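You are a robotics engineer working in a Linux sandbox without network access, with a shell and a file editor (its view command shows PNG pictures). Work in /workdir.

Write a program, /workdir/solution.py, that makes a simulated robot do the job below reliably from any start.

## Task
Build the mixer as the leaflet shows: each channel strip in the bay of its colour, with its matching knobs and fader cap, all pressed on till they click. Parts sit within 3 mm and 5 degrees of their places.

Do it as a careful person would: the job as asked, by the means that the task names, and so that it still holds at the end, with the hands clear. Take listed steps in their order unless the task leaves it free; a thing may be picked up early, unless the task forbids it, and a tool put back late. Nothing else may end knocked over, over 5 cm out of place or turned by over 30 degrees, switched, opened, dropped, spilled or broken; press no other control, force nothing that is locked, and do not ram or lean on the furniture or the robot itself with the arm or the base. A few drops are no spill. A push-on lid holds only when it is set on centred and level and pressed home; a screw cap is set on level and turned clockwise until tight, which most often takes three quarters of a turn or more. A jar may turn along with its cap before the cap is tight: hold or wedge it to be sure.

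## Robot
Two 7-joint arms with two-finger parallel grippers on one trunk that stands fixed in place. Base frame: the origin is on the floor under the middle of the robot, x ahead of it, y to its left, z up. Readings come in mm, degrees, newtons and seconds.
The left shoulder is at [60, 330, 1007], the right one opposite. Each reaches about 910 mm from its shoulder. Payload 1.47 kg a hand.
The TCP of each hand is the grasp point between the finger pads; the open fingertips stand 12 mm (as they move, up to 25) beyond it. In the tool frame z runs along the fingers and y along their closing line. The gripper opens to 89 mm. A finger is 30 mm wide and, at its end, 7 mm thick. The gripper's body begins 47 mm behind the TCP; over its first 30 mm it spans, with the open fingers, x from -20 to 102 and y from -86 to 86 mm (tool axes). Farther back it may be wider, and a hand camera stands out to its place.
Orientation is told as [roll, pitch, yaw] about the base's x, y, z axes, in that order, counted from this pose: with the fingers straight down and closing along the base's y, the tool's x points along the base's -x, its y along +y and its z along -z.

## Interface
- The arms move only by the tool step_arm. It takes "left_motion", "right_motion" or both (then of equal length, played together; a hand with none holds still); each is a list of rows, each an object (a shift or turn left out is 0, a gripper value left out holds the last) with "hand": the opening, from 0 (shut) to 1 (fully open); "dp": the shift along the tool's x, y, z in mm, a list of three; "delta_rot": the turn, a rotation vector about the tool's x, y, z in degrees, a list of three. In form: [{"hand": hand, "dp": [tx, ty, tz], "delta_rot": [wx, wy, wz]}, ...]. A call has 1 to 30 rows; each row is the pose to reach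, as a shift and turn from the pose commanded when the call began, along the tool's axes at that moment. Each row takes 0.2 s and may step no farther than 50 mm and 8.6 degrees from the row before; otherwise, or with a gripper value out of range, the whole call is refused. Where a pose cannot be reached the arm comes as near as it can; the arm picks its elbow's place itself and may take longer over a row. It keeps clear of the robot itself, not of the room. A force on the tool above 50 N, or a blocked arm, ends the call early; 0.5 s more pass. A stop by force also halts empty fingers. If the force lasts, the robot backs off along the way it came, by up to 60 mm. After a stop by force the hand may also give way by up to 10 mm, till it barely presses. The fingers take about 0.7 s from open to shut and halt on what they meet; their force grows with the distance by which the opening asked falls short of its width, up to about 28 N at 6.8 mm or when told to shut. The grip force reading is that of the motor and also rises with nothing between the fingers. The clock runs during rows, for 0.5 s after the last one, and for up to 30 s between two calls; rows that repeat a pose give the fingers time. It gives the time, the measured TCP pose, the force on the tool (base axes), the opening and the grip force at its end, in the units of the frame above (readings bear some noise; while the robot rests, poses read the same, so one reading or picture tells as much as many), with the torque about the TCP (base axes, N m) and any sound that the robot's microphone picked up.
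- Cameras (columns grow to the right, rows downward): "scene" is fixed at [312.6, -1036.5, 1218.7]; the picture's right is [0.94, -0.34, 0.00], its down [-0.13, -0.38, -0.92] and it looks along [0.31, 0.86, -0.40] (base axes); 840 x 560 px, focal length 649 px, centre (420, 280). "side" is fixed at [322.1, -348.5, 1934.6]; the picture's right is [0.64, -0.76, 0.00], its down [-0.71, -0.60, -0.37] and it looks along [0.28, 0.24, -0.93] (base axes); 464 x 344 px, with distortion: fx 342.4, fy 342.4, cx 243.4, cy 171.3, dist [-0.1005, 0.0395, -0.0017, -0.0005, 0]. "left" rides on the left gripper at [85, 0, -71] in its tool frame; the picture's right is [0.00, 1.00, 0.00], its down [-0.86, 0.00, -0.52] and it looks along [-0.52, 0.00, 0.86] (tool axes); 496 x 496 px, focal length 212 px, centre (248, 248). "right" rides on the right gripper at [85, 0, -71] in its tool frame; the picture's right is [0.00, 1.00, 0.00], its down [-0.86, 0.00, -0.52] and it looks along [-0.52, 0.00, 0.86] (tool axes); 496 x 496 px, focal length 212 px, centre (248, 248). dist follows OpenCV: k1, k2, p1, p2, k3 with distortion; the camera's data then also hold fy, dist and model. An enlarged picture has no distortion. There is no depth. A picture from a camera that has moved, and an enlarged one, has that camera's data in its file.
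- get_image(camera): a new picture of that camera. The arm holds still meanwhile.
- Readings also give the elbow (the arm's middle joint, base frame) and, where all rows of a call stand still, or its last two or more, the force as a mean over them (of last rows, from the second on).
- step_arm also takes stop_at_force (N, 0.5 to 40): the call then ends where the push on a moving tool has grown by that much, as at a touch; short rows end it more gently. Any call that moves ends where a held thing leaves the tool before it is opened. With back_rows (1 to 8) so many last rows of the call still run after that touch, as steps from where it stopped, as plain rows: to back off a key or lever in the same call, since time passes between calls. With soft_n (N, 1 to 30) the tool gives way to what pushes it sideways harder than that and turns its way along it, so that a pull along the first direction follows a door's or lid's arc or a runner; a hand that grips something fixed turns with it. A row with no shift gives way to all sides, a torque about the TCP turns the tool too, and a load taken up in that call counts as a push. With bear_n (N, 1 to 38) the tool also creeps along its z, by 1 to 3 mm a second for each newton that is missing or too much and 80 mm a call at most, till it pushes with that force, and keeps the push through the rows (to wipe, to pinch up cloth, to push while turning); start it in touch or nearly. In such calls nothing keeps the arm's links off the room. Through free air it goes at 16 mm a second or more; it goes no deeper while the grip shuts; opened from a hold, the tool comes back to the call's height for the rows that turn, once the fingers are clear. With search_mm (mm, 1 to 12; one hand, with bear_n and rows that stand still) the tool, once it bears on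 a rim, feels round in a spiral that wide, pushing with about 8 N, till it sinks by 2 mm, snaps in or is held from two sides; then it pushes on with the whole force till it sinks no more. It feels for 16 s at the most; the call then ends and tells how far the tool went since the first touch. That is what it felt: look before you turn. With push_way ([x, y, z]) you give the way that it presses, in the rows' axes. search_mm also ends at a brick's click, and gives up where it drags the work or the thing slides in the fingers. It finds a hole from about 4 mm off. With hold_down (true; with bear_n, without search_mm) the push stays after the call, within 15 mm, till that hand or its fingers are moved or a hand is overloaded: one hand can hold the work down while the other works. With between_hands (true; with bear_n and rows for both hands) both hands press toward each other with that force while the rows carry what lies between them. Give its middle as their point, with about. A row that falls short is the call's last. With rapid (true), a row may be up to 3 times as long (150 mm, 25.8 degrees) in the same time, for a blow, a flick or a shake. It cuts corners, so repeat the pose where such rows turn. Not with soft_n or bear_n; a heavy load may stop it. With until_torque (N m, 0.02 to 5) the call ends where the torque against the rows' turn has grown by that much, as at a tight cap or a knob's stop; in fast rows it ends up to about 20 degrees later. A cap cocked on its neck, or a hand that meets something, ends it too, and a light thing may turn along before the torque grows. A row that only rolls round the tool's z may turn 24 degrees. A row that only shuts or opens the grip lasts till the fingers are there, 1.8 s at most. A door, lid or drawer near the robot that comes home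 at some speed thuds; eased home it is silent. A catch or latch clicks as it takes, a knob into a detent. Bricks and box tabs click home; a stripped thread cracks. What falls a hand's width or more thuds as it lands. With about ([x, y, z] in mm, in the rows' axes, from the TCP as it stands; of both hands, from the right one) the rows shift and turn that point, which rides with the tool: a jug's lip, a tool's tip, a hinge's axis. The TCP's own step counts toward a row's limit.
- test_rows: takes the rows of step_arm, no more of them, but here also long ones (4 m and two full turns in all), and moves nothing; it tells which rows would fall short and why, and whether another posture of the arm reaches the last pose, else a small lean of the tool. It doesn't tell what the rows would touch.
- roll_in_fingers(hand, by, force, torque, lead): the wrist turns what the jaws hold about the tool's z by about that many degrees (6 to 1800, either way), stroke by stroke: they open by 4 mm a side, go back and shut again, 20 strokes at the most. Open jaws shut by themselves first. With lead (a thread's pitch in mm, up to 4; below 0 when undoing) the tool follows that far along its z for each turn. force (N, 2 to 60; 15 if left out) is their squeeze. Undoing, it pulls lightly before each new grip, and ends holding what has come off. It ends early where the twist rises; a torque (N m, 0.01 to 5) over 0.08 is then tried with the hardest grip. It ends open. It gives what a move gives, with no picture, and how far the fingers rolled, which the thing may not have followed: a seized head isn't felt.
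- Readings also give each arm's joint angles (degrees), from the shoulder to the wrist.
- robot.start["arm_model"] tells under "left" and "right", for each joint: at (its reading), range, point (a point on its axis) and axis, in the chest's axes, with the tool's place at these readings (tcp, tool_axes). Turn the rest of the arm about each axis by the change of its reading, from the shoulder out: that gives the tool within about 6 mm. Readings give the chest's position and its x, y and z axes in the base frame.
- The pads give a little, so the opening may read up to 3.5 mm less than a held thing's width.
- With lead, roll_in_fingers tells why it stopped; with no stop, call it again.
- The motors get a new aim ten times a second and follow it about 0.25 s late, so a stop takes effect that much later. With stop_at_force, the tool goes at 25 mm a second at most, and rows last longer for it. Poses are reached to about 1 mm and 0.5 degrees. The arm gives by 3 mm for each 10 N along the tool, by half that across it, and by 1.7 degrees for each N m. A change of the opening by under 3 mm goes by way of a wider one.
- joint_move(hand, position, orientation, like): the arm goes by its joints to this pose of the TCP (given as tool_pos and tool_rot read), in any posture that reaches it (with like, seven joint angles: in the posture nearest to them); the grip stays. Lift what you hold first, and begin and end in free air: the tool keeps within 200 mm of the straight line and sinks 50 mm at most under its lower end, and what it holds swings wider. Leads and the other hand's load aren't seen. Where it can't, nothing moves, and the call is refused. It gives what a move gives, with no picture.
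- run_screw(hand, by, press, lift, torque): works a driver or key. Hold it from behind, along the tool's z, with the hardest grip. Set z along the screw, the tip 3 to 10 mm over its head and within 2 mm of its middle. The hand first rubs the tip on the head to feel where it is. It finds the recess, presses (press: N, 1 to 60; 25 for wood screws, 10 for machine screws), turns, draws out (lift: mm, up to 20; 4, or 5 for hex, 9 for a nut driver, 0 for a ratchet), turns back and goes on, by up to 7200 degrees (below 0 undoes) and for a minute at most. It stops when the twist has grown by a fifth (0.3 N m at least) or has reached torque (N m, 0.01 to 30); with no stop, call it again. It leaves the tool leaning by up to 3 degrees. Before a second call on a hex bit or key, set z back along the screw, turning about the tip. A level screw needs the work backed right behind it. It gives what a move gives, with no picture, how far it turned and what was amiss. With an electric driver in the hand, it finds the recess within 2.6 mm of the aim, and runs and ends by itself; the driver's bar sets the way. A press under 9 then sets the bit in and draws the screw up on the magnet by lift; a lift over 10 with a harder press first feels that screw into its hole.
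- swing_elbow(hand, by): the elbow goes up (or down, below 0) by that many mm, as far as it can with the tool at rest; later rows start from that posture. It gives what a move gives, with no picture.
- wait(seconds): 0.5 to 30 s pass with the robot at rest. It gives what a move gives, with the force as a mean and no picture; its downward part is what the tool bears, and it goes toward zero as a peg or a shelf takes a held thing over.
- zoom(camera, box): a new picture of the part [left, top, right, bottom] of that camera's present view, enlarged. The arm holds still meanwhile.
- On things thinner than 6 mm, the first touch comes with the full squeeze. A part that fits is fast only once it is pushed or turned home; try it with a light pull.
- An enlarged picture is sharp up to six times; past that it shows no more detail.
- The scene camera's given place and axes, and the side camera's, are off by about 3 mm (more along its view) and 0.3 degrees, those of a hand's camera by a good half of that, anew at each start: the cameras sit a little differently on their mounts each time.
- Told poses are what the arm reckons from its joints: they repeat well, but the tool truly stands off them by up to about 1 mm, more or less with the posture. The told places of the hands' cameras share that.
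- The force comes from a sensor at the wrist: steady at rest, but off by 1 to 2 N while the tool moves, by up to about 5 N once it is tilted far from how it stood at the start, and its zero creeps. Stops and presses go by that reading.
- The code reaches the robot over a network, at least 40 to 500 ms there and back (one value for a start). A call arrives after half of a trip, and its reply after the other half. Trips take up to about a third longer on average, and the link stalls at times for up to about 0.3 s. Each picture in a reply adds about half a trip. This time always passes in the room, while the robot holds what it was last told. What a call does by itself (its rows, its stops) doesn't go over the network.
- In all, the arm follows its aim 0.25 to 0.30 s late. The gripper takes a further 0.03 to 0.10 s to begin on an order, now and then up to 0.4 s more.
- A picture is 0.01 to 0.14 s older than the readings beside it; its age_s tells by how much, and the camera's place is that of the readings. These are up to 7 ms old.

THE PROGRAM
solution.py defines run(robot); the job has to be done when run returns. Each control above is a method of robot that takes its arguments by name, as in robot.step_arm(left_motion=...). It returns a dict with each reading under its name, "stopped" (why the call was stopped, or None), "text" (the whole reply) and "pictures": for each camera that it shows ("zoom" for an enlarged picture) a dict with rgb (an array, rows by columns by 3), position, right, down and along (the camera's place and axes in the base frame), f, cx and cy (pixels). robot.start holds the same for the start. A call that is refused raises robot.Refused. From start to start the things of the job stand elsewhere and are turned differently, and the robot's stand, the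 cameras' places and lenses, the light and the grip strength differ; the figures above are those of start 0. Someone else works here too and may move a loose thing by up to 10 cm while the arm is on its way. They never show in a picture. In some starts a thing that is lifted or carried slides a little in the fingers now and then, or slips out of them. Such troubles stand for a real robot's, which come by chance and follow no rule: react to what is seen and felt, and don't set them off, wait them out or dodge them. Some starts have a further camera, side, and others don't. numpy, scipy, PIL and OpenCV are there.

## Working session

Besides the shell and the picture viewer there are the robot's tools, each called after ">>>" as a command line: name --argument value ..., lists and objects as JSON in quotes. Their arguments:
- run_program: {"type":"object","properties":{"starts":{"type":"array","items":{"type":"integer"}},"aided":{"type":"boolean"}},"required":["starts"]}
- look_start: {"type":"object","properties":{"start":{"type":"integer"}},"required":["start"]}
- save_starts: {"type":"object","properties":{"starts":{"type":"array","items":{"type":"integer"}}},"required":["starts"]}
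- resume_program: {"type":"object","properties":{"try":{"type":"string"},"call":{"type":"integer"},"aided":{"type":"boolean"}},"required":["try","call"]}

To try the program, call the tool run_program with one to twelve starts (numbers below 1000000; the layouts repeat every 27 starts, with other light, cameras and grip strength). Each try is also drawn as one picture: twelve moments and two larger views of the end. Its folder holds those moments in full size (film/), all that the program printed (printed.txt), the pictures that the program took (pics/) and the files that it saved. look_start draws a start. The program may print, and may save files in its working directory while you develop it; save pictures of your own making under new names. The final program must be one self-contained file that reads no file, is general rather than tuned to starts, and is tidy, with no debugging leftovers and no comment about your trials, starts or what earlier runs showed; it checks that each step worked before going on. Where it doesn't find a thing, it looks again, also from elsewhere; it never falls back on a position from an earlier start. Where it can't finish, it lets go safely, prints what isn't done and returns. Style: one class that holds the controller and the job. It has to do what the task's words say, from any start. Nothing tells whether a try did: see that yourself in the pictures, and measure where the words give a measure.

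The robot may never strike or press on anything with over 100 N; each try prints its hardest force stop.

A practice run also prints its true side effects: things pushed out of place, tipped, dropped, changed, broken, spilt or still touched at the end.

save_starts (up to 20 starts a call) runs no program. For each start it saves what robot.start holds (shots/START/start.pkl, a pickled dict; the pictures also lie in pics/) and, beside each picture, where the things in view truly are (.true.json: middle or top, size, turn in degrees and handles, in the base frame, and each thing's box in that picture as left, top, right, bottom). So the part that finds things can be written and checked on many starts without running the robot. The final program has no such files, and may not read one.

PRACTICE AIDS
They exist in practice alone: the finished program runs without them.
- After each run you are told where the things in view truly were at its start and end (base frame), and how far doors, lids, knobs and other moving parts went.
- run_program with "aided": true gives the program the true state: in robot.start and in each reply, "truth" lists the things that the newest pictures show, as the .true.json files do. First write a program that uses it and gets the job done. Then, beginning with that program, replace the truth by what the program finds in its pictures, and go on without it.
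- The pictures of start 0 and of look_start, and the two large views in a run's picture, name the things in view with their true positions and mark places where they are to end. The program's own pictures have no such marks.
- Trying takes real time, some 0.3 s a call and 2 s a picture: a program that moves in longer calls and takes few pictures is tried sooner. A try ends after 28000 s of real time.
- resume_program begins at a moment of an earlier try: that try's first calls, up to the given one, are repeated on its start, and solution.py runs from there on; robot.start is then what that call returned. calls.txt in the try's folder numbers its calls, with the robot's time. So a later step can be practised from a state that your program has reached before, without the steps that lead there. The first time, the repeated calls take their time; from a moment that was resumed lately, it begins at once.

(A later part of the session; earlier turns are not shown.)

```bash
cd /workdir; cat src/50_plan.py
```

```text
# ---------------------------------------------------------------- planning

def resting_axes(kind, frame):
    """Axes, in a part's own frame, with z toward the side that is up and x the way in which it can be tipped.

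    That is toward its foot if it lies, and away from the robot if it is upside down."""
    up = frame[2, :3]
    if kind == 'knob' and abs(up[2]) < 0.71:
        top = unit(up * [1, 1, 0])
    else:
        top = np.sign(up) * np.eye(3)[np.abs(up).argmax()]
    ahead = [0, 1, 0] if top[2] else [0, 0, -1]
    if top[2] < 0:
        ahead = unit(frame[0, :3] * [kind == 'knob', 1, 0])
    return np.column_stack([ahead, np.cross(top, ahead), top])


def make_grip(axes, corner, tilt, width, play, cost, swing=0):
    """A grip, in the part's frame, with the pads' lowest corner at corner; swing is how far it tips the part."""
    tool = axes @ aim(0, tilt)
    place = corner - tool @ [-np.copysign(16, tilt), 0, fingertip(width)]
    return Record(tool=pose(place, tool), width=width, opening=round(width + play), cost=cost, swing=swing)


def plain_grips(kind, rest):
    """Grips from above on a part that rests so."""
    middle, half = BODIES[kind]
    grips = []
    for heading in range(0, 360, 15 if kind == 'knob' and rest[2, 2] else 90):
        axes = rest @ yawed(heading)
        _, across, up = np.sqrt(axes.T ** 2 @ np.square(half))
        round_sides = kind == 'knob' and abs(axes[2, 0]) > 0.5
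        for tilt, lift, play in itertools.product((-30, -15, 0, 15, 30, 38, 45, 52, 60), (0, 3, 6), (12, 6)):
            if 2 * across < FULL_OPENING - 12 and not (round_sides and lift):
                back = np.copysign(1, tilt) * np.interp(abs(tilt), [0, 15, 30, 45, 60], [16, 9, 3.5, 0, -3.5])
                corner = middle + axes @ [-back, 0, max(-up, up - 17) + 3.5 + lift]
                cost = abs(tilt - 30) / 40 + (tilt < 0) + (tilt > 45)
                cost += (2.5 * lift / min(up, 8.5)) ** 2 + 3 * (play < 12)
                grips.append(make_grip(axes, corner, tilt, 2 * across, play, cost))
    return grips


def tipping_grips(kind, rest):
    """Grips from the top's side with which a lying part is swung up until it falls on its foot.

    A strip is taken by its fader lever and front shaft for that."""
    if kind == 'strip':
        return [make_grip(rest, [-10, 0, 0] + rest @ [-47, 0, -19.7], 38, 68, 12, 0, 75)] if rest[1, 2] else []
    _, across, up = np.sqrt(rest.T ** 2 @ np.square(BODIES[kind][1]))
    return [make_grip(rest, rest @ [-1, 0, 3.5 - up], 55, 2 * across, 12, 0, 70)]


def ramp(value, easy, limit):
    excess = np.clip((value - easy) / (limit - easy), 0, None)
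    return 1.5 * excess ** 2 + BARRED * (excess > 1)


def reach_cost(arm, tools):
    """Cost of tool poses for an arm: its stretch, a twisted wrist, reaching across the body, and past failures."""
    cost = 0
    for rise in (0, 90):
        way = tools[:, :3, 3] + [0, 0, rise] - WRIST_BACK * tools[:, :3, 2] - arm.points[0]
        along = np.sum(way * tools[:, :3, 2], 1)
        across = np.linalg.norm(np.cross(way, tools[:, :3, 2]), axis=1) - WRIST_ASIDE
        stretch = np.hypot(along, across)
        cost = np.maximum(cost, ramp(stretch, 575, WRIST_REACH) + 4 * (stretch > WRIST_REACH - 8))
    for failed in arm.failed:
        near = np.linalg.norm(tools[:, :3, 3] - failed[:3, 3], axis=1) < 25
        cost = cost + near * np.interp(np.sum(tools[:, :3, :3] * failed[:3, :3], (1, 2)), [2.5, 2.95], [0, 4])
    crossing = np.maximum(-arm.side * tools[:, 1, 3], -arm.side * (way[:, 1] + arm.points[0][1]))
    return cost + ramp(np.abs(wrap(heading_of(tools) - bearing(way))), 80, 140) + ramp(crossing, 60, 260)


def widened(heights):
    """A height map in layers: what is surely solid, then the map with ever wider margins."""
    return np.dstack([0.75 * cv2.erode(heights, disc(4 / CELL)),
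                      *(cv2.dilate(heights, disc(margin / CELL)) for margin in (0, 4, 10))])


def clearance(layers, tools, points):
    """How high points of the tool stay over each layer, for each of the tool poses."""
    points = apply_each(tools, points)
    return np.min(points[..., 2:] - layers[cell_of(points)], 1)


def grip_costs(arms, layers, grips, poses, brush=8):
    """Costs of holding a part at poses, by grip, arm and pose; brush is that of touching what the map shows."""
    table = np.zeros((len(grips), len(arms), len(poses)))
    for costs, grip in zip(table, grips):
        tools = poses @ grip.tool
        costs += [reach_cost(arm, tools) for arm in arms]
        near = costs.min(0) < 3 * BARRED
        gaps = clearance(layers, tools[near], gripper_points(grip.opening))
        costs[:, near] += np.clip((2 - gaps) / 2, 0, 1) @ [BARRED, brush, 4, 0.8] + np.clip(-gaps[:, 1], 0, 20) / 5
    return table


def free_spots(heights, kind, area, random):
    """Level places within an area, on the desk or a tray, with room for a part that lies along their y."""
    half = (27, 86) if kind == 'strip' else (26, 26)
    footprint = box_points((-half[0], -half[1], 0), (half[0], half[1], 0), 6)
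    spots = np.tile(np.eye(4), (20000, 1, 1))
    spots[:, :2, 3] = random.uniform(*area, (len(spots), 2))
    spots[:, :3, :3] = turn(np.outer(random.uniform(0, 360, len(spots)), [0, 0, 1]))
    points = apply_each(spots, footprint)
    under = heights[cell_of(points)]
    spots[:, 2, 3] = under.max(1)
    free = (np.ptp(under, axis=1) == 0) & (spots[:, 2, 3] <= TRAY) & (points[..., 0].min(1) > area[0][0])
    return spots[free][:200]


def set_down(kind, rest, grip, spots):
    """A part's poses at the spots: where it is let go, and where it then comes to rest."""
    poses = []
    for swing in (grip.swing, 90 * bool(grip.swing)):
        tipped = pose(axes=turn([0, swing, 0]) @ rest.T)
        poses.append(spots @ raised(tipped, -apply(tipped, solid_points(kind, 5))[:, 2].min()))
    return poses


def plan_move(part, seats, arms, layers, spots):
    """The cheapest next move of a part: into its seat, or to a spot from which that is easier; or None.

    seats are the poses that count as seated. The plan names the arm, the grip and the seat or spot."""
    def priced(grips, poses):
        return grip_costs(arms, layers, grips, poses) + np.array([grip.cost for grip in grips])[:, None, None]

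    def best_few(grips, costs):
        order = np.argsort(costs.min((1, 2)))[:30]
        return [grips[k] for k in order], costs[order].min(2, keepdims=True)

    def cheapest(grips, costs, goals, into_seat):
        grip, arm, goal = np.unravel_index(costs.argmin(), costs.shape)
        return Record(part=part, rest=rest, grip=grips[grip], arm=arms[arm], goal=goals[goal],
                      into_seat=into_seat, cost=costs.min())

    rest = resting_axes(part.kind, part.pose)
    upright = rest[2, 2] > 0
    plain, tipping = plain_grips(part.kind, rest), [] if upright else tipping_grips(part.kind, rest)
    mounting = plain if upright else plain_grips(part.kind, resting_axes(part.kind, pose()))
    seating = grip_costs(arms, layers, mounting, np.array([raised(seat, STRIP_DROP * (part.kind == 'strip'))
                                                           for seat in seats]))
    seating += np.array([5.0 * (part.kind == 'cap' and grip.width > 20) for grip in mounting])[:, None, None]
    plans = []
    if upright:
        plans.append(cheapest(plain, priced(plain, part.pose[None]) + seating, seats, True))
    if len(spots) and not (plans and plans[0].cost < REGRIP):
        mounting, seating = best_few(mounting, seating + np.array([grip.cost for grip in mounting])[:, None, None])
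        for grips in filter(None, (plain, tipping)):
            grips, taking = best_few(grips, priced(grips, part.pose[None]))
            released, landed = set_down(part.kind, rest, grips[0], spots)
            costs = taking + grip_costs(arms, layers, grips, released)
            tips_left = round(1 - landed[0, 2, 2])
            if tips_left:
                after = seating.min() + (0 if grips[0].swing or not tipping else priced(tipping, landed).min((0, 1)))
            else:
                after = (grip_costs(arms, layers, mounting, landed) + seating).min((0, 1))
            after = np.minimum(after, BARRED / 2 + np.log1p(after)) + 2 * REGRIP * tips_left
            carry = np.linalg.norm(spots[:, :3, 3] - part.pose[:3, 3], axis=1) / 300
            plans.append(cheapest(grips, np.where(costs < BARRED, costs + after + carry + REGRIP, np.inf),
                                  spots, False))
    plans = [plan for plan in plans if plan.cost < (BARRED if plan.into_seat else np.inf)]
    return min(plans, key=lambda plan: plan.cost, default=None)


def raking_ways(place, arms, layers, front):
    """Level shifts, with their costs, that take a part from a place over open ground to where it is easy to grip."""
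    ground = np.abs(layers[..., 1] - place[2]) < 6
    room = CELL * cv2.distanceTransform(ground.astype(np.uint8), cv2.DIST_L2, 5)
    ways = np.array([yawed(angle)[:, 0] * far for angle in range(0, 360, 10) for far in np.geomspace(15, 180, 10)])
    narrowest = room[cell_of(place + np.linspace(8 * unit(ways), ways, 40))].min(0)
    possible = (narrowest > 1) & (place[0] + ways[:, 0] > front)
    if not possible.any():
        return []
    ways, narrowest = ways[possible], narrowest[possible]
    grips = [make_grip(yawed(heading), [0, 0, 4], 38, 18, 12, 0) for heading in range(-60, 61, 30)]
    gripping = grip_costs(arms, layers, grips, np.array([pose(place + way) for way in ways]))
    costs = np.minimum(gripping.min(1), 15).mean(0) + np.clip(9 - narrowest, 0, None) + np.linalg.norm(ways, axis=1) / 50
    best = []
    for k in np.argsort(costs):
        if all(np.linalg.norm(ways[k] - way) > 0.4 * np.linalg.norm(way) for way, _ in best):
            best.append((ways[k], costs[k]))
    return best[:20]


def plan_rake(part, arms, layers, front):
    """The best stroke with which the fingertips push a knob or cap out of a tight place, or None.

    They come down behind it, or else bear on its top; a little open, they keep it from rolling aside."""
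    heights = apply(part.pose, solid_points(part.kind, 5))[:, 2]
    place, own = np.append(part.pose[:2, 3], heights.min()), stamped(np.zeros(MAP_SHAPE, np.float32), [part])
    shapes = np.array(list(itertools.product(range(-60, 61, 20), (20, 35, 50, 60), (3, 9, 15),
                                             np.linspace(4, np.ptp(heights) - 3, 3))))
    strokes = []
    for (way, way_cost), opening in itertools.product(raking_ways(place, arms, layers, front), (0, 8)):
        tools = np.array([make_grip(yawed(heading), place - behind * unit(way) + [0, 0, lift], tilt, opening, 0, 0).tool
                          for heading, tilt, behind, lift in shapes])
        clear = clearance(own[..., None], tools, gripper_points(opening))[:, 0] > -3
        if clear.any():
            steps = np.array([pose(shift) for shift in np.linspace(0, way, 2 + int(np.linalg.norm(way) / 12))])
            rakes = [Record(tool=tool, opening=opening) for tool in tools[clear]]
            costs = grip_costs(arms, layers, rakes, steps, BARRED).max(2) + shapes[clear, 3:] / 3
            rake, arm = np.unravel_index(costs.argmin(), costs.shape)
            strokes.append(Record(**vars(rakes[rake]), part=part, arm=arms[arm], way=way,
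                                  cost=costs.min() + way_cost + 2 * (opening == 0)))
    return min((stroke for stroke in strokes if stroke.cost < BARRED), key=lambda stroke: stroke.cost, default=None)
```

```bash
cd /workdir; sed -n 1,340p src/80_builder.py
```

```text
# ---------------------------------------------------------------- the robot's program

class MixerBuilder:
    """Moves the arms, finds the frame and the parts, and builds the mixer part by part.

    A step that does not work raises RuntimeError; the part is then looked at anew and tried again."""

    def __init__(self, robot):
        self.robot = robot
        self.readings = dict(robot.start)
        self.arms = [self.read_arm(hand) for hand in SIDES]
        self.random = np.random.default_rng(0)
        self.clutter = np.full(MAP_SHAPE, 75, np.float32)
        self.frame, self.area = None, None
        self.seats, self.loose, self.tried = [], [], []
        self.snaps, self.pops = 0, 0
        self.troubles = (RuntimeError, robot.Refused)

    # ------------------------------------------------------------ controller

    def call(self, control, **arguments):
        reply = getattr(self.robot, control)(**arguments)
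        self.readings.update(reply)
        self.snaps += len(re.findall(r'\bsnap\b', reply['text']))
        self.pops += len(re.findall(r'\bpop\b', reply['text']))
        return reply

    def clicks(self):
        """How many parts are fast: each snaps as it takes, and pops if it comes loose again."""
        return self.snaps - self.pops

    def late(self):
        return self.readings['t'] > TIME_LIMIT

    def read_arm(self, hand):
        """The model of an arm and of its camera, and its state."""
        start = self.robot.start
        told, picture = start['arm_model'][hand], start['pictures'][hand]
        chest = raised(pose(start['chest position'], np.array(start['chest axes']).T), -DESK)
        arm = Record(hand=hand, side=SIDES[hand], joints=np.array(told['at']), limits=np.array(told['range']),
                     points=apply(chest, told['point']), axes=unit(np.array(told['axis'])) @ chest[:3, :3].T,
                     f=picture['f'], size=len(picture['rgb']), correction=pose(), desk=DESK,
                     parked=False, plan=None, held=None, failed=[])
        arm.tool = arm.commanded = self.measured(arm)
        arm.mount = np.linalg.inv(arm.tool) @ raised(lens_of(picture), -DESK)
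        return arm

    def measured(self, arm):
        axes = Rotation.from_euler('xyz', self.readings[arm.hand + '_tool_rot'], degrees=True).as_matrix()
        return raised(pose(self.readings[arm.hand + '_tool_pos'], axes @ TOOL_DOWN), -arm.desk)

    def opening(self, arm):
        return self.readings[arm.hand + '_gripper_width']

    def load(self, arm):
        return -self.readings[arm.hand + '_wrist_force'][2]

    def set_opening(self, arm, opening):
        self.call('step_arm', **{arm.hand + '_motion': [{'hand': opening / FULL_OPENING}] * 2})

    def check_hold(self, arm):
        if arm.held is not None and abs(self.opening(arm) + 1 - arm.plan.grip.width) > 3.5:
            raise RuntimeError('the part is not in the fingers as it should be')

    def move(self, arm, goal, step=40, still=2, **options):
        """Moves the tool straight to goal; returns whether it went all the way. Without options it has to."""
        step = max(step, apart(arm.commanded, goal)[0] / 27)
        path = np.linalg.inv(arm.commanded) @ (glide(arm, arm.commanded, goal, step) + [goal] * still)
        rows = [{'dp': row[:3, 3].tolist(), 'delta_rot': turn_of(row[:3, :3]).tolist()} for row in path]
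        stopped = self.call('step_arm', **{arm.hand + '_motion': rows}, **options)['stopped']
        now = self.measured(arm)
        there = apart(now, goal)[0] < 4
        if stopped or not (there or options):
            arm.commanded = now
        else:
            arm.commanded = midway(now, goal) if there else goal
        self.check_hold(arm)
        if not options and (stopped or apart(now, goal)[0] > 15):
            raise RuntimeError(f'the {arm.hand} arm did not get there')
        return not stopped

    def lower(self, arm, goal, force, step=10):
        """Moves until the goal or a touch; returns how far the tool is left from the goal."""
        self.move(arm, goal, step, stop_at_force=force)
        return apart(self.measured(arm), goal)[0]

    def rise(self, arm, by):
        self.move(arm, raised(self.measured(arm), by), 12)

    def lift(self, arm, way, load):
        """Lifts the held part; returns whether it came along with no more than a load. If not, it goes back."""
        start = self.measured(arm)
        for share in (0.2, 1) if covers(self.frame, start[:3, 3]) else (1,):
            if not self.move(arm, shifted(start, np.multiply(way, share)), 8, stop_at_force=5) or self.load(arm) > load:
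                self.lower(arm, start, 8)
                return False
        return True

    def seated(self):
        return [Record(kind=seat.kind, colour=seat.colour, pose=self.frame.pose @ seat.offset)
                for seat in self.seats if seat.done]

    def layers(self, but=None, wary=False):
        """The map of all that a hand may run into, but for one part; if wary, with room for a strip that is lost."""
        things = [self.frame, *self.seated(), *self.loose] if self.frame else []
        if wary and any(self.missing(colour, True) for colour in COLOURS):
            things.append(Record(kind='frame', pose=raised(self.frame.pose, 45)))
        return widened(stamped(self.clutter, [thing for thing in things if thing is not but]))

    def travel(self, arm, goal):
        """Takes the tool up, over everything in the way, and down to goal."""
        for other in self.arms:
            if other is not arm and not other.parked:
                self.park(other)
        self.fly(arm, goal)

    def park(self, arm):
        self.fly(arm, self.looking(arm, (520, 450 * arm.side, 370), 0))
        arm.parked = True

    def fly(self, arm, goal):
        arm.parked = False
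        points, layers = gripper_points(round(self.opening(arm))), self.layers(arm.plan and arm.plan.part, wary=True)
        if arm.held is not None:
            points = np.vstack([points, apply(arm.held, solid_points(arm.plan.part.kind, 5))])

        def gaps(tools):
            return clearance(layers, tools, points)[:, -1]

        way = np.array([arm.commanded, *glide(arm, arm.commanded, goal, 20)])
        height = np.max(way[:, 2, 3] - gaps(way)) + 18
        if height > arm.commanded[2, 3] + 3:
            self.move(arm, raised(arm.commanded, height - arm.commanded[2, 3]), 25)
        descent = max(0, height - goal[2, 3])
        self.swing(arm, raised(goal, descent), gaps)
        if not descent:
            self.move(arm, goal)
        elif self.lower(arm, goal, 8) > 5:
            raise RuntimeError('something is in the way')

    def swing(self, arm, goal, gaps):
        """Goes to goal by the joints, in an easy posture, on the first way that is clear and is accepted."""
        ends = postures(arm, goal)
        if not ends:
            raise RuntimeError(f'the place is out of the {arm.hand} arm\'s reach')
        for end, (stride, arch) in itertools.product(ends, ROUTES if arm.held is None else ROUTES[2:]):
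            stages = route(arm, np.array(self.readings[arm.hand + '_joint angles']), end, stride, arch)
            tools = arm_chain(arm, np.linspace(stages[:-1], stages[1:], 25, axis=1).reshape(-1, 7))[0]
            astray = tools[:, :3, 3] - np.linspace(*tools[[0, -1], :3, 3], len(tools))
            if gaps(tools).min() > 6 and np.linalg.norm(astray, axis=1).max() < 120:
                goals = [*arm_chain(arm, stages)[0][1:-1], goal]
                if all(self.pose_arm(arm, *stage) for stage in zip(goals, stages[1:])):
                    return
        self.move(arm, goal)

    def pose_arm(self, arm, goal, joints):
        """One move by the joints; returns whether the robot accepted it."""
        angles = Rotation.from_matrix(goal[:3, :3] @ TOOL_DOWN).as_euler('xyz', degrees=True)
        try:
            stopped = self.call('joint_move', hand=arm.hand, position=raised(goal, arm.desk)[:3, 3].tolist(),
                                orientation=angles.tolist(), like=joints.tolist())['stopped']
        except self.robot.Refused:
            return False
        arm.commanded = self.measured(arm) if stopped else goal
        self.check_hold(arm)
        if stopped:
            raise RuntimeError(f'the {arm.hand} arm did not get there ({stopped})')
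        return True

    # ------------------------------------------------------------ looking

    @staticmethod
    def looking(arm, place, heading, tilt=LOOK_TILT):
        """The tool pose that puts the camera at a place."""
        axes = aim(heading, tilt)
        return pose(np.asarray(place) - axes @ arm.mount[:3, 3], axes)

    def look(self, arm, target=None, half=0):
        """A view from the hand's camera: whole, or enlarged to what lies within half of a target."""
        tool = self.measured(arm)
        if target is None:
            picture = self.call('get_image', camera=arm.hand)['pictures'][arm.hand]
        else:
            local = apply(np.linalg.inv(tool @ arm.mount), target)
            radius = int(np.clip(arm.f * half / local[2], arm.size / 12 + 1, arm.size / 2))
            middle = np.clip(arm.size / 2 + arm.f * local[:2] / local[2], radius, arm.size - radius).astype(int)
            box = np.append(middle - radius, middle + radius).tolist()
            picture = self.call('zoom', camera=arm.hand, box=box)['pictures']['zoom']
        view = Record(rgb=picture['rgb'], f=picture['f'], centre=np.array([picture['cx'], picture['cy']]) - 0.5,
                      tool=tool, lens=raised(lens_of(picture) @ arm.correction, -arm.desk), opening=self.opening(arm))
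        view.free = unblocked(view)
        return view

    def look_from(self, arm, place, heading, tilt=LOOK_TILT, target=None, half=0):
        """Takes the camera to a place, at a tilt that the arm can reach there, and looks."""
        tools = [self.looking(arm, place, heading, tilt + more) for more in (0, -15, 15, -30, 28)]
        self.travel(arm, next((tool for tool in tools if postures(arm, tool)), tools[0]))
        return self.look(arm, target, half)

    def look_around(self, place, offsets, half=0):
        """Views of a place from offsets: along the arm's way there, across it, and up.

        Enlarged views are taken from two of them only, if possible from where the frame does not hide the place."""
        arm = max(self.arms, key=lambda arm: arm.side * place[1] - 240 * arm.parked)
        out, inward = bearing(place - arm.points[0]), np.linalg.inv(self.frame.pose)
        eyes = [place + yawed(out) @ offset for offset in offsets]
        if half:
            eyes = sorted(eyes, key=lambda eye: hidden(*apply(inward, [eye, place]), SOLIDS['frame']).any())[:2]
        return [self.look_from(arm, eye, out, LOOK_TILT, place if half else None, half) for eye in eyes]

    def sweep(self, arm, scatter=0):
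        """Views of the arm's side of the desk, from places that are off the usual ones by up to scatter."""
        return [self.look_from(arm, place + self.random.uniform(-scatter, scatter, 3) * [1, 1, 0], heading, tilt)
                for place, heading, tilt in SURVEY[arm.hand]]

    def survey(self):
        """Views of the whole desk, which also calibrate the cameras and give the desk's height."""
        views = []
        for arm in self.arms[::-1]:
            own = self.sweep(arm)
            arm.correction, level = calibrate(own)
            arm.desk, arm.commanded = arm.desk + level, raised(arm.commanded, -level)
            for view in own:
                view.tool, view.lens = raised(view.tool, -level), raised(view.lens @ arm.correction, -level)
            views += own
        return views

    def empty_bays(self):
        return [not any(seat.done and seat.offset[1, 3] == side for seat in self.seats) for side in BAYS]

    def locate_frame(self, views, arms):
        """Finds the frame in the views, or else in new ones; returns the views."""
        for arm in [*arms * 2, None]:
            found = views and find_frame(views, self.empty_bays())
            if found:
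                self.frame = Record(kind='frame', pose=found.pose)
                return views
            if arm:
                views = views + self.sweep(arm, 50)
        raise RuntimeError('the frame is not to be seen')

    def contrast(self, colour, place):
        """The colour that sets a part off at a place: none, if it lies on the strip of its own colour."""
        own = [thing for thing in self.seated() if (thing.kind, thing.colour) == ('strip', colour)]
        return None if any(covers(thing, place, 6) for thing in own) else colour

    def known(self, place, reach, but=None):
        """The frame, and the knobs and caps that are known within reach of a place, but for one."""
        return [self.frame] + [thing for thing in self.loose + self.seated() if thing.kind != 'strip'
                               and thing is not but and np.linalg.norm(thing.pose[:3, 3] - place) < reach]

    def inspect(self, colour, near, strip):
        """Takes note of the loose part of a colour that two close views show near a pose, if there is one."""
        height, half, measure = (265, 110, measure_strip) if strip else (225, 45, measure_small)
        views = self.look_around(near[:3, 3], [(-70, -100, height), (-70, 100, height), (-150, 0, height)], half)
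        found = measure(views, self.known(near[:3, 3], 50), self.contrast(colour, near[:3, 3]), near)
        inside = apply(found.pose, box_corners((-3, -3, -3), (3, 3, 3)) + [0, 0, 17 * strip])
        known = self.loose + [thing for thing in self.seated() if thing.kind != 'strip']
        if (found.quality > (0.52 if strip else 0.6) and found.score > 8
                and colour_share(views, colour, inside) > (0.3 if colour in HUES else 0.15)
                and not any(covers(thing, found.pose[:3, 3]) for thing in known)):
            self.loose.append(Record(kind=found.kind, colour=colour, pose=found.pose, sure=True))

    def missing(self, colour, strip):
        """Whether a colour's strip, or else one of its small parts, is still to be found."""
        wanted, known = (sum(thing.colour == colour and (thing.kind == 'strip') == strip for thing in things)
                         for things in ([seat for seat in self.seats if not seat.done], self.loose))
        return wanted > known

    def patches(self, views, colour, strip):
        """Patches on the desk and on the mixer that may be parts not yet known: new and clear ones first."""
        height, *sizes = (38, (25, 65), (115, 190)) if strip else (14, (7, 26), (9, 36))
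        views = [without_parts(view, [part for part in self.loose if part.colour == colour]) for view in views]
        inward, found = np.linalg.inv(self.frame.pose), []
        for patch in blobs(views if strip else [without_parts(view, [self.frame]) for view in views],
                           colour, height, *sizes):
            x, y, _ = apply(inward, patch.place)
            if -280 < x < (-85 if abs(y) < 120 else 150 if abs(y) < 290 else 240) and abs(patch.place[1]) < 720:
                found.append(patch)
        if strip or self.seated():
            found += [patch for patch in blobs(views, colour, height + DECK - 12 * strip, *sizes)
                      if np.all(np.abs(apply(inward, patch.place)[:2]) < (85, 130))]
        return sorted(found, key=lambda patch: (sum(np.linalg.norm(patch.place - place) < 12 for place in self.tried),
                                                -patch.clarity))

    def gather(self, views, colour, strip):
        """Looks closely at patches of a colour in the views until its strip, or else its small parts, are known."""
        for patch in self.patches(views, colour, strip)[:5]:
            if self.missing(colour, strip) and not self.late():
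                try:
                    self.inspect(colour, pose(patch.place - [0, 0, 14 * strip], yawed(patch.yaw)), strip)
                except self.troubles as trouble:
                    print(f'While looking for a {colour} part: {trouble}')
                self.tried.append(patch.place)

    def comb(self, kind, colour):
        """Looks for a knob or cap that lies on the strip of its own colour."""
        for plate in [thing.pose for thing in self.seated() if (thing.kind, thing.colour) == ('strip', colour)]:
            offsets = np.array([(-60, -90, 240), (-60, 90, 240)]) + self.random.uniform(-20, 20, (2, 3))
            views = self.look_around(apply(plate, (0, 0, 28)), offsets, 90)
            places = apply(plate, list(itertools.product(range(-72, 100, 7), range(-21, 22, 7), [20])))
            self.inspect(colour, scan_small(views, self.known(plate[:3, 3], 70), None, kind, places).pose, False)

    def review(self, part):
        """Measures a part anew where it is thought to be; if it is not there, looks for it round about."""
        place, strip = part.pose[:3, 3], part.kind == 'strip'
        self.loose = [other for other in self.loose if other is not part]
        self.inspect(part.colour, part.pose, strip)
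        if self.missing(part.colour, strip):
            views = self.look_around(place * [1, 1, 0], [(-40, -130, 310), (-70, 0, 310), (-40, 130, 310)])
            self.gather(views, part.colour, strip)
        if self.missing(part.colour, strip) and covers(self.frame, place, 40):
            self.comb(part.kind, part.colour)

    def search(self, seat):
        """The loose parts that belong in a seat; where none is known, the desk is searched again."""
        strip = seat.kind == 'strip'
        for part in [part for part in self.loose if not part.sure]:
            self.review(part)
        for arm in [*self.arms[::1 if strip else -1], None]:
            parts = [part for part in self.loose if (part.kind, part.colour) == (seat.kind, seat.colour)]
            if parts or not arm or self.late():
                return parts
            self.gather(self.sweep(arm, 50), seat.colour, strip)
            if self.missing(seat.colour, strip):
                self.comb(seat.kind, seat.colour)

    def take_stock(self):
        """Finds the frame, its seats, the parts, and what else stands on the desk."""
        views = self.locate_frame(self.survey(), self.arms)
        sides = dict(zip(read_labels(views, self.frame.pose), BAYS))
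        self.seats = [Record(name=f'{colour} {name}', step=step, kind=kind, colour=colour,
                             offset=pose((x, sides[colour], z)), done=False)
                      for step, (name, kind, colours, x, z) in enumerate(LEAFLET) for colour in colours]
        walls = keep_out(self.frame.pose)
        self.clutter = np.maximum(self.clutter, walls)
        for arm in [None, *self.arms[::-1]]:
            unknown = [(colour, strip) for strip in (True, False) for colour in COLOURS if self.missing(colour, strip)]
```

```bash
cd /workdir; sed -n 340,650p src/80_builder.py; cat my/debug.py
```

```text
            unknown = [(colour, strip) for strip in (True, False) for colour in COLOURS if self.missing(colour, strip)]
            latest = self.sweep(arm, 50) if arm and unknown else views
            for colour, strip in unknown:
                self.gather(latest, colour, strip)
        places = np.array([thing.pose[:2, 3] for thing in (self.frame, *self.loose)])
        self.area = places.min(0) + [10, 0], np.array([self.frame.pose[0, 3], places[:, 1].max()])
        self.clutter = np.maximum(map_clutter(views, [self.frame, *self.loose], self.area[0][0] - 25), walls)

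    # ------------------------------------------------------------ handling

    def spots(self, part):
        return free_spots(self.layers(part)[..., 1], part.kind, self.area, self.random)

    def choose(self, seat, parts):
        """The cheapest move of one of the parts toward filling a seat, or None."""
        seated = self.frame.pose @ seat.offset
        seats = turned_all_round(seated, 180 if seat.kind == 'cap' else 360)
        plans = [plan_move(part, np.array(seats), self.arms, self.layers(part), self.spots(part)) for part in parts]
        return min(filter(None, plans), key=lambda plan: plan.cost, default=None)

    def cramped(self, plan):
        """Whether a grip has too little room; it needs more on the mixer, and after each failure at that place."""
        place, tool = plan.part.pose[:3, 3], plan.part.pose @ plan.grip.tool
        doubts = covers(self.frame, place) + sum(np.linalg.norm(failed[:3, 3] - place) < 35
                                                 for arm in self.arms for failed in arm.failed)
        return clearance(self.layers(plan.part), tool[None], gripper_points(plan.grip.opening))[0, min(doubts, 2)] < 0

    def rake(self, part):
        """Pushes a knob or cap with the fingertips to where there is more room; returns whether there was a way."""
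        stroke = part.kind != 'strip' and plan_rake(part, self.arms, self.layers(part), self.area[0][0] + 20)
        if not stroke:
            return False
        arm, part.sure = stroke.arm, False
        arm.failed.append(stroke.tool)
        self.set_opening(arm, stroke.opening)
        self.travel(arm, raised(stroke.tool, 25))
        if self.lower(arm, stroke.tool, 6, 6) > 5:
            raise RuntimeError('the fingers met something')
        self.lower(arm, shifted(stroke.tool, stroke.way), 6)
        part.pose = shifted(part.pose, (self.measured(arm) - stroke.tool)[:3, 3] * [1, 1, 0])
        self.rise(arm, 25)
        return True

    def pick_up(self, plan):
        """Hovers over the part, measures it once more, and takes it."""
        arm, part, grip = plan.arm, plan.part, plan.grip
        part.sure = False
        self.set_opening(arm, grip.opening)
        self.travel(arm, raised(part.pose @ grip.tool, 35))
        view = self.look(arm, part.pose[:3, 3], 110 if part.kind == 'strip' else 30)
        found = fit_part(part.kind, [view], self.known(part.pose[:3, 3], 30, part), scattered(part.pose, 3),
                         [4, 4, 0.7, 1, 1, 1.5], 4, self.contrast(part.colour, part.pose[:3, 3]))
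        if found.quality < 0.45:
            raise RuntimeError('the part is no longer where it was')
        part.pose = found.pose
        tool, up = part.pose @ grip.tool, part.pose[:3, :3] @ plan.rest[:, 2]
        self.move(arm, shifted(tool, 24 * up))
        load = self.load(arm) + (4 if part.kind == 'strip' else 1 if covers(self.frame, tool[:3, 3]) else 3)
        if self.lower(arm, tool, 5, 6) > 4:
            raise RuntimeError('the fingers met something')
        self.set_opening(arm, 0)
        arm.plan, arm.held = plan, np.linalg.inv(self.measured(arm)) @ part.pose
        arm.held[1, 3] = np.linalg.inv(grip.tool)[1, 3]
        if not self.lift(arm, 20 * up, load):
            self.let_go(arm)
            raise RuntimeError('the part is stuck')

    def let_go(self, arm):
        """Opens the fingers as far as they were before the grip, and takes them up."""
        opening, arm.plan, arm.held = arm.plan.grip.opening, None, None
        self.set_opening(arm, opening)
        self.rise(arm, 25)

    def put_down(self, arm, spot):
        """Sets the held part down at a spot."""
        part, grip = arm.plan.part, arm.plan.grip
        (released,), (landed,) = set_down(part.kind, arm.plan.rest, grip, spot[None])
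        tool = released @ np.linalg.inv(arm.held)
        self.travel(arm, raised(tool, 12))
        if self.lower(arm, raised(tool, -3), 4, 3) > 11:
            self.clutter = stamped(self.clutter, [Record(kind=part.kind, pose=landed)])
            raise RuntimeError('the spot is not free')
        part.pose = landed
        self.let_go(arm)

    def barred(self, plan, tool):
        """Whether a tool pose is out of reach, or leaves the opened fingers no room."""
        grip = Record(tool=pose(), opening=plan.grip.opening)
        return grip_costs([plan.arm], self.layers(plan.part), [grip], tool[None]).min() > BARRED

    def sight(self, arm, seat, offset):
        """Measures the held part and the frame in one view from over the seat; returns the tool's pose in it."""
        part, strip = arm.plan.part, seat.kind == 'strip'
        hover = shifted(offset, (0, 0, 58) if strip else (0, 42 * arm.side, 28))
        for again in (False, True):
            self.travel(arm, self.frame.pose @ hover @ np.linalg.inv(arm.held))
            view = self.look(arm, apply(self.frame.pose, hover[:3, 3] * [1, 1, 0] + [10, 0, 0]), 170 if strip else 85)
            expected = view.tool @ arm.held
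            held = measure_held(view if strip else self.look(arm, expected[:3, 3], 24), part, expected)
            if held.quality < 0.45:
                raise RuntimeError('the part is not seen in the fingers')
            arm.held = np.linalg.inv(view.tool) @ held.pose
            blockers = [(held.pose, SOLIDS[part.kind])]
            frame = fit(frame_model(self.empty_bays()), [view], scattered(self.frame.pose, 3),
                        [4, 4, 2, 0.2, 0.2, 1], 3, blockers=blockers)
            if frame.quality > 0.4:
                self.frame.pose = frame.pose
                seated = frame.pose @ offset
                tool = seated @ np.linalg.inv(arm.held)
                if self.barred(arm.plan, raised(tool, STRIP_DROP * strip)):
                    raise RuntimeError('the part has shifted too far in the fingers')
                self.move(arm, raised(tool, hover[2, 3] - offset[2, 3]), 20)
                return tool
            if not again:
                self.locate_frame([], [arm])
        raise RuntimeError('the frame is not seen under the hand')

    def press(self, arm, home, force):
        """Presses down toward a tool pose; returns how far above it the tool is left."""
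        self.move(arm, raised(home, -force), 2, stop_at_force=force)
        return self.measured(arm)[2, 3] - home[2, 3]

    def drop_in(self, arm, tool):
        """Lets a strip down into its bay; returns whether it went in."""
        self.move(arm, raised(tool, 40))
        return any(self.lower(arm, raised(tool, STRIP_DROP), force, 4) < 4 for force in (4, 9))

    def put_on(self, arm, tool):
        """Presses a knob or cap onto its shaft, feeling for it if need be; returns whether it went on."""
        snaps, clicks = self.snaps, self.clicks()
        self.move(arm, raised(tool, 15), 8)
        self.move(arm, raised(tool, 14))
        feeling = {'search_mm': 3} if self.press(arm, tool, 7) > 4.5 else {'still': 8}
        if self.snaps == snaps:
            self.move(arm, arm.commanded, bear_n=12, push_way=(-arm.commanded[2, :3]).tolist(), **feeling)
        return self.clicks() > clicks or self.measured(arm)[2, 3] - tool[2, 3] < 4.5

    def straighten(self, plan, tool, seated):
        """Looks at a knob that was let go on its shaft at a tool pose, and turns it till its pointer is to the rear."""
        for _ in range(3):
            view = self.look(plan.arm, seated[:3, 3], 24)
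            found = fit(MODELS['knob'], [view], scattered(seated, 1.5), [2, 2, 2, 0.5, 0.5, 2], 2)
            error = bearing(pointed(view, found.pose, 180)[:3, 0] @ seated[:3, :3])
            goal = seated @ pose(axes=yawed(np.clip(-error, -25, 25))) @ np.linalg.inv(seated) @ tool
            if found.quality < 0.5 or abs(error) < 4.5 or self.barred(plan, goal):
                return
            if self.lower(plan.arm, tool, 5, 6) < 4:
                self.set_opening(plan.arm, 0)
                self.move(plan.arm, goal, until_torque=0.3)
                self.set_opening(plan.arm, plan.grip.opening)
                tool = self.measured(plan.arm)
            self.rise(plan.arm, 25)

    def pushing(self, seat, axes, ahead):
        """The tool pose whose fingertips rest on a seated part, some way ahead of its middle."""
        top = apply(self.frame.pose @ seat.offset, (0, 0, TOPS[seat.kind])) + ahead * yawed(heading_of(axes))[:, 0]
        tips = [axes @ (x, 0, fingertip(PUSHES[seat.kind][0])) for x in (-16, 16)]
        return pose(top - min(tips, key=lambda tip: tip[2]), axes)

    def hand_over(self, seat):
        """An arm whose hand is over a seat, or is taken there; over a strip the fingers stand astride its middle."""
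        for arm in self.arms:
            own = np.linalg.inv(self.frame.pose @ seat.offset) @ arm.commanded
            if np.all(np.abs(own[:3, 3]) < (110, 20, 110)) and (seat.kind != 'strip' or abs(own[1, 1]) > 0.995):
                return arm
        tools = [raised(self.pushing(seat, self.frame.pose[:3, :3] @ aim(0, tilt), 0), 45) for tilt in (30, 45)]
        costs = np.array([reach_cost(arm, np.array(tools)) + 2 * arm.parked for arm in self.arms])
        arm, tool = np.unravel_index(costs.argmin(), costs.shape)
        self.travel(self.arms[arm], tools[tool])
        return self.arms[arm]

    def push_home(self, seats, clicks):
        """Presses the parts in some seats with the fingertips, by turns and ever harder, until so many are fast."""
        for attempt, seat in itertools.product(range(3), seats):
            if self.clicks() < clicks:
                arm, (opening, pushes) = self.hand_over(seat), PUSHES[seat.kind]
                ahead, force = pushes[attempt]
                home = self.pushing(seat, arm.commanded[:3, :3], ahead)
                self.set_opening(arm, opening)
                self.lower(arm, raised(home, 18), 8)
                self.press(arm, home, force)
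                self.rise(arm, 30)

    def fasten(self, seat, part, snaps, clicks):
        """Makes a part that rests in its seat fast, and the strip under it too, if that has come loose since."""
        strip = [other for other in self.seats if other.done and (other.kind, other.colour) == ('strip', seat.colour)]
        part.sure = False
        self.push_home([seat, *strip], clicks + 1)
        if self.snaps == snaps:
            raise RuntimeError('the part does not click home')
        self.loose, seat.done = [other for other in self.loose if other is not part], True

    def mount(self, arm, seat):
        """Puts the held part in its seat."""
        plan, offset = arm.plan, np.linalg.inv(self.frame.pose) @ arm.plan.goal
        offset[:3, 3] = seat.offset[:3, 3]
        snaps, clicks, insert = self.snaps, self.clicks(), self.drop_in if seat.kind == 'strip' else self.put_on
        for _ in range(3):
            tool = self.sight(arm, seat, offset)
            load = self.load(arm) + (2.5 if seat.kind == 'strip' else 1.2)
            if insert(arm, tool) or not self.lift(arm, (0, 0, 25), load):
                plan.part.pose = tool @ arm.held
                self.let_go(arm)
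                if seat.kind == 'knob':
                    self.straighten(plan, tool, self.frame.pose @ offset)
                return self.fasten(seat, plan.part, snaps, clicks)
        raise RuntimeError('the part does not go into its seat')

    def set_aside(self, arm):
        """Puts the held part down at a free spot nearby."""
        part, grip = arm.plan.part, arm.plan.grip
        grip.width = self.opening(arm) + 1
        grip.opening = min(round(grip.width) + 12, FULL_OPENING)
        spots = self.spots(part)
        if not len(spots):
            raise RuntimeError('there is no free spot')
        costs = grip_costs([arm], self.layers(part), [grip], set_down(part.kind, arm.plan.rest, grip, spots)[0])[0, 0]
        costs += np.linalg.norm(spots[:, :3, 3] - arm.commanded[:3, 3], axis=1) / 100
        self.put_down(arm, spots[costs.argmin()])

    def release(self, arm):
        """Lets go of the part where the hand is: lowers it until it rests, unless it has slipped out."""
        part = arm.plan.part
        part.pose = self.measured(arm) @ arm.held
        if self.opening(arm) > 4:
            self.lower(arm, raised(self.measured(arm), -part.pose[2, 3]), 4)
            part.pose = self.measured(arm) @ arm.held
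        else:
            part.pose[2, 3] = BODIES[part.kind][1][2] + 4 + DECK * covers(self.frame, part.pose[:3, 3])
        self.let_go(arm)

    def recover(self, arm):
        """After a step that failed: frees the hand of what it still holds, and takes it clear."""
        for attempt in range(5):
            try:
                if arm.held is None:
                    return self.rise(arm, 25)
                return (self.set_aside if attempt < 3 and self.opening(arm) > 4 else self.release)(arm)
            except self.troubles as trouble:
                print(f'While getting the {arm.hand} hand clear: {trouble}')

    def advance(self, seat, plan):
        """Carries out a plan; a tool pose at which that fails is avoided from then on."""
        risky = plan.part.pose @ plan.grip.tool
        try:
            self.pick_up(plan)
            risky = plan.goal @ plan.grip.tool
            if plan.into_seat:
                self.mount(plan.arm, seat)
            else:
                self.put_down(plan.arm, plan.goal)
        except self.troubles:
            plan.arm.failed.append(risky)
            raise

    def install(self, seat):
        """Takes a part to a seat, by way of other grips where need be."""
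        pressed = False
        for _ in range(8):
            if seat.done or self.late():
                return
            try:
                parts = self.search(seat)
                parts = [part for part in parts if covers(self.frame, part.pose[:3, 3])] or parts
                resting = [part for part in parts if rests_in(part, self.frame.pose @ seat.offset)]
                if resting and not pressed:
                    pressed = True
                    self.fasten(seat, resting[0], self.snaps, self.clicks())
                elif plan := self.choose(seat, parts):
                    if not (self.cramped(plan) and self.rake(plan.part)):
                        self.advance(seat, plan)
                elif not any(self.rake(part) for part in parts):
                    return
            except self.troubles as trouble:
                print(f'{seat.name}: {trouble}')
                for arm in self.arms:
                    if not arm.parked:
                        self.recover(arm)

    # ------------------------------------------------------------ the job

    def build(self):
        """Goes through the leaflet's steps; within a step, what did not work gets a second turn."""
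        self.take_stock()
        for step in range(len(LEAFLET)):
            for seat in [seat for seat in self.seats if seat.step == step] * 2:
                if seat.kind == 'strip' or not self.empty_bays()[BAYS.index(seat.offset[1, 3])]:
                    self.install(seat)
        if all(seat.done for seat in self.seats):
            self.push_home(self.seats[::-1], len(self.seats))

    def run(self):
        try:
            self.build()
        except self.troubles as trouble:
            print(f'Giving up: {trouble}')
        for arm in self.arms:
            try:
                self.park(arm)
            except self.troubles:
                self.recover(arm)
        left = [seat.name for seat in self.seats if not seat.done] if self.seats else ['the whole mixer']
        if not left and self.clicks() < len(self.seats):
            left = ['a part has come loose and does not click home again']
        print(f"Not done: {', '.join(left)}." if left else 'The mixer is built.')


def run(robot):
    MixerBuilder(robot).run()


# ===== DEV ONLY =====
import pickle, time, sys, traceback
np.set_printoptions(suppress=True, precision=1, linewidth=170)
_S = Record(n=0, k=0, b=None, truth=None)
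_F = []
def _p(*a):
    if not _F: _F.append(open('log.txt', 'w'))
    _print(f'[{_S.n}]', *a, file=_F[0], flush=True)
import builtins; _print = builtins.print
def print(*a): _p('!!', *a)
def _d(T): return f"{T[:3,3]} {Rotation.from_matrix(T[:3,:3]).as_euler('xyz',degrees=True)}"
def _t(T): return 'h%.0f t%.0f' % (heading_of(T), np.degrees(np.arcsin(T[2, 0])))
_call = MixerBuilder.call
def call(self, control, **a):
    _S.b = self
    try: r = _call(self, control, **a)
    except self.robot.Refused as e:
        _p('REFUSED', control, str(e)[:200]); raise
    _S.n += 1
    if r.get('truth'): _S.truth = r['truth']
    ex = [l for l in r['text'].split('\n') if l and l != r['stopped'] and not l.startswith(('t:', 'left_', 'right_', 'chest', 'left joints', 'right joints', 'stops so')) and 'times; it has' not in l and l != 'taken']
    if control in ('step_arm', 'joint_move') and (ex or r['stopped']):
        h = a.get('hand') or ('left' if 'left_motion' in a else 'right')
        _p('  ', control, (r['stopped'] or '').replace('the force on the tool changed by as much as was asked; the commanded pose now lies on the row\'s line, as far along as the tool got', 'TOUCH'), '|', ' / '.join(ex)[:230], 'F', r[h + '_wrist_force'], 'w', r[h + '_gripper_width'])
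    return r
MixerBuilder.call = call
_fit = fit
def fit(model, views, guesses, spread, reach, colour=None, axes=np.eye(3), blockers=()):
    r = _fit(model, views, guesses, spread, reach, colour, axes, blockers)
    who = sys._getframe(1).f_code.co_name
    if who == 'fit_part': who = 'pick_up' if sys._getframe(2).f_code.co_name == 'pick_up' else 'measure_small'
    if who not in ('measure_small', 'measure_strip', 'scan_plate'):
        g = np.array(guesses).reshape(-1, 4, 4); g0 = g[len(g) // 2].copy(); g0[:3, 3] = g[:, :3, 3].mean(0)
        _p('   fit', who, 'q%.2f s%.0f' % (r.quality, r.score), 'd', r.pose[:3, 3] - g0[:3, 3], turn_of(r.pose[:3, :3] @ g0[:3, :3].T), 'at', r.pose[:3, 3])
    _LOG.append((_S.n, who, [v.id for v in views], colour, r.pose, r.quality, np.array(guesses)[:200] if who not in ('measure_small', 'measure_strip', 'scan_plate') else None,
                 next((k for k, m in MODELS.items() if m is model), None) or (_S.b.empty_bays()), blockers))
    return r
_LOG, _VIEWS, _PLANS = [], [], []
_look = MixerBuilder.look
def look(self, arm, *a):
    v = _look(self, arm, *a); v.id = len(_VIEWS); v.n = _S.n; v.hand = arm.hand; v.truth = _S.truth
    _VIEWS.append(Record(**{**vars(v), 'free': None, 'rgb': cv2.imencode('.jpg', v.rgb, [cv2.IMWRITE_JPEG_QUALITY, 96, cv2.IMWRITE_JPEG_SAMPLING_FACTOR, cv2.IMWRITE_JPEG_SAMPLING_FACTOR_444])[1]})); return v
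MixerBuilder.look = look
def _wrap(name, show):
    f = getattr(MixerBuilder, name)
    def g(self, *a, **k):
        r = f(self, *a, **k); show(self, r, *a); return r
    setattr(MixerBuilder, name, g)
def _keep(f):
    def g(*a): _S.found = f(*a); return _S.found
    return g
measure_small, measure_strip = _keep(measure_small), _keep(measure_strip)
_inspect = MixerBuilder.inspect
def inspect(self, c, near, strip):
    n = len(self.loose); _inspect(self, c, near, strip); r = self.loose[-1] if len(self.loose) > n else None
    _p('inspect', c, near[:3, 3], 'q', '%.2f s%.0f' % (_S.found.quality, _S.found.score), r and (r.kind + ' ' + _d(r.pose)))
MixerBuilder.inspect = inspect
def _fix(r):
    for v in r: _VIEWS[v.id].lens, _VIEWS[v.id].tool = v.lens, v.tool
_wrap('survey', lambda s, r: _fix(r) or _p('survey', [(a.hand, float(round(a.desk, 1)), a.correction[:3, 3]) for a in s.arms]))
def _plan(s, r, seat, parts):
    if seat.done: return
    _p('PLAN', seat.name, 't', s.readings['t'], r and f"{r.arm.hand} {r.part.pose[:3,3]} {_t(r.part.pose @ r.grip.tool)} open {r.grip.opening} sw {r.grip.swing} -> {'SEAT ' + _t(r.goal @ r.grip.tool) if r.into_seat else r.goal[:3,3]} cost {r.cost:.1f}")
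    _PLANS.append((_S.n, pickle.dumps((s.frame, s.seats, s.loose, seat, r))))
_wrap('choose', _plan)
_plan_rake = plan_rake
def plan_rake(part, *a):
    s = _plan_rake(part, *a); _p('RAKE', part.colour, part.kind, apply(np.linalg.inv(_S.b.frame.pose), part.pose[:3, 3]), s and f"{s.arm.hand} {_t(s.tool)} open {s.opening} way {s.way} z {s.tool[2,3] - part.pose[2,3]:.0f} cost {s.cost:.1f}"); return s
_move = MixerBuilder.move
def move(self, arm, goal, step=40, still=2, **o):
    r = _move(self, arm, goal, step, still, **o); who = sys._getframe(1).f_code.co_name
    e = self.measured(arm)[:3, 3] - goal[:3, 3]
    if who == 'press': who += ' ' + sys._getframe(2).f_code.co_name + (' ' + sys._getframe(2).f_locals['seat'].name if 'seat' in sys._getframe(2).f_locals else '')
    if who.startswith(('press', 'straighten')) or 'bear_n' in o or (who == 'lift' and covers(self.frame, goal[:3, 3])) or not r or np.linalg.norm(e) > 2.5: _p('   move', who, 'err', e, 'F', self.readings[arm.hand + '_wrist_force'])
    return r
MixerBuilder.move = move
_pointed = pointed
def pointed(view, knob, widest):
    r = _pointed(view, knob, widest); _p('   pointer', sys._getframe(1).f_code.co_name, '%.1f' % turn_of(r[:3, :3] @ knob[:3, :3].T)[2], 'yaw %.1f' % bearing(r[:3, 0])); return r
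def _drop(self, arm, why):
    R = _S.stress; _S.count = None; _S.drops += 1
    v = arm.commanded[:3, :3].T @ (yawed(R.uniform(0, 360)) @ [R.uniform(0, 8), 0, 0])
    w = min(1, (self.opening(arm) + 10) / FULL_OPENING)
    self.call('step_arm', **{arm.hand + '_motion': [{'dp': (v * k).tolist(), 'hand': w} for k in (1, 2, 3, 3)]})
    arm.commanded = self.measured(arm); self.set_opening(arm, 0)
    _p('!! STRESS drop', why, arm.plan.part.colour, arm.plan.part.kind, (arm.commanded @ arm.held)[:3, 3], 'in frame', apply(np.linalg.inv(self.frame.pose), (arm.commanded @ arm.held)[:3, 3])); self.check_hold(arm)
_sight = MixerBuilder.sight
def sight(self, arm, seat, offset):
    R = _S.stress
    if R is not None and seat.name not in _S.dropped and _S.drops < 6 and R.random() < (0.12 if seat.kind == 'strip' else 0.26):
        _S.dropped.add(seat.name)
        st = seat.kind == 'strip'; d = np.array([R.uniform(-25, 25), R.uniform(-60, 60), 0]) * (R.random() < 0.5)
        h = shifted(offset, d + ([0, 0, 58] if st else [0, 42 * arm.side * (R.random() < .7), 32])); h[1, 3] = np.clip(h[1, 3], -126, 126)
        self.travel(arm, self.frame.pose @ h @ np.linalg.inv(arm.held))
        _drop(self, arm, 'over')
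    if R is not None and seat.kind == 'knob' and seat.name not in _S.turned and R.random() < 0.15:
        _S.turned.add(seat.name); a = R.choice([-1, 1]) * R.uniform(8, 22); offset = offset @ pose(axes=yawed(a)); _p('!! STRESS turn', seat.name, round(a))
    return _sight(self, arm, seat, offset)
MixerBuilder.sight = sight
def run(robot):
    key = round(float(np.sum(robot.start['pictures']['scene']['position'])), 1)
    _S.stress, _S.dropped, _S.turned, _S.drops = (np.random.default_rng(int(abs(key) * 10)) if robot.start.get('truth') else None), set(), set(), 0
    b = MixerBuilder(robot)
    try: b.run()
    except BaseException: _p('!!', traceback.format_exc())
    pickle.dump(dict(views=_VIEWS, fits=_LOG, plans=_PLANS, clutter=b.clutter.astype(np.int16), arms=b.arms, area=b.area), open('dev.pkl', 'wb'))
    end = ('OK' if b.seats and all(s.done for s in b.seats) else 'INCOMPLETE') + f' clicks {b.snaps}-{b.pops}'
    _print(end); _p('END', end, 't', b.readings['t'], 'pics', len(_VIEWS))
```

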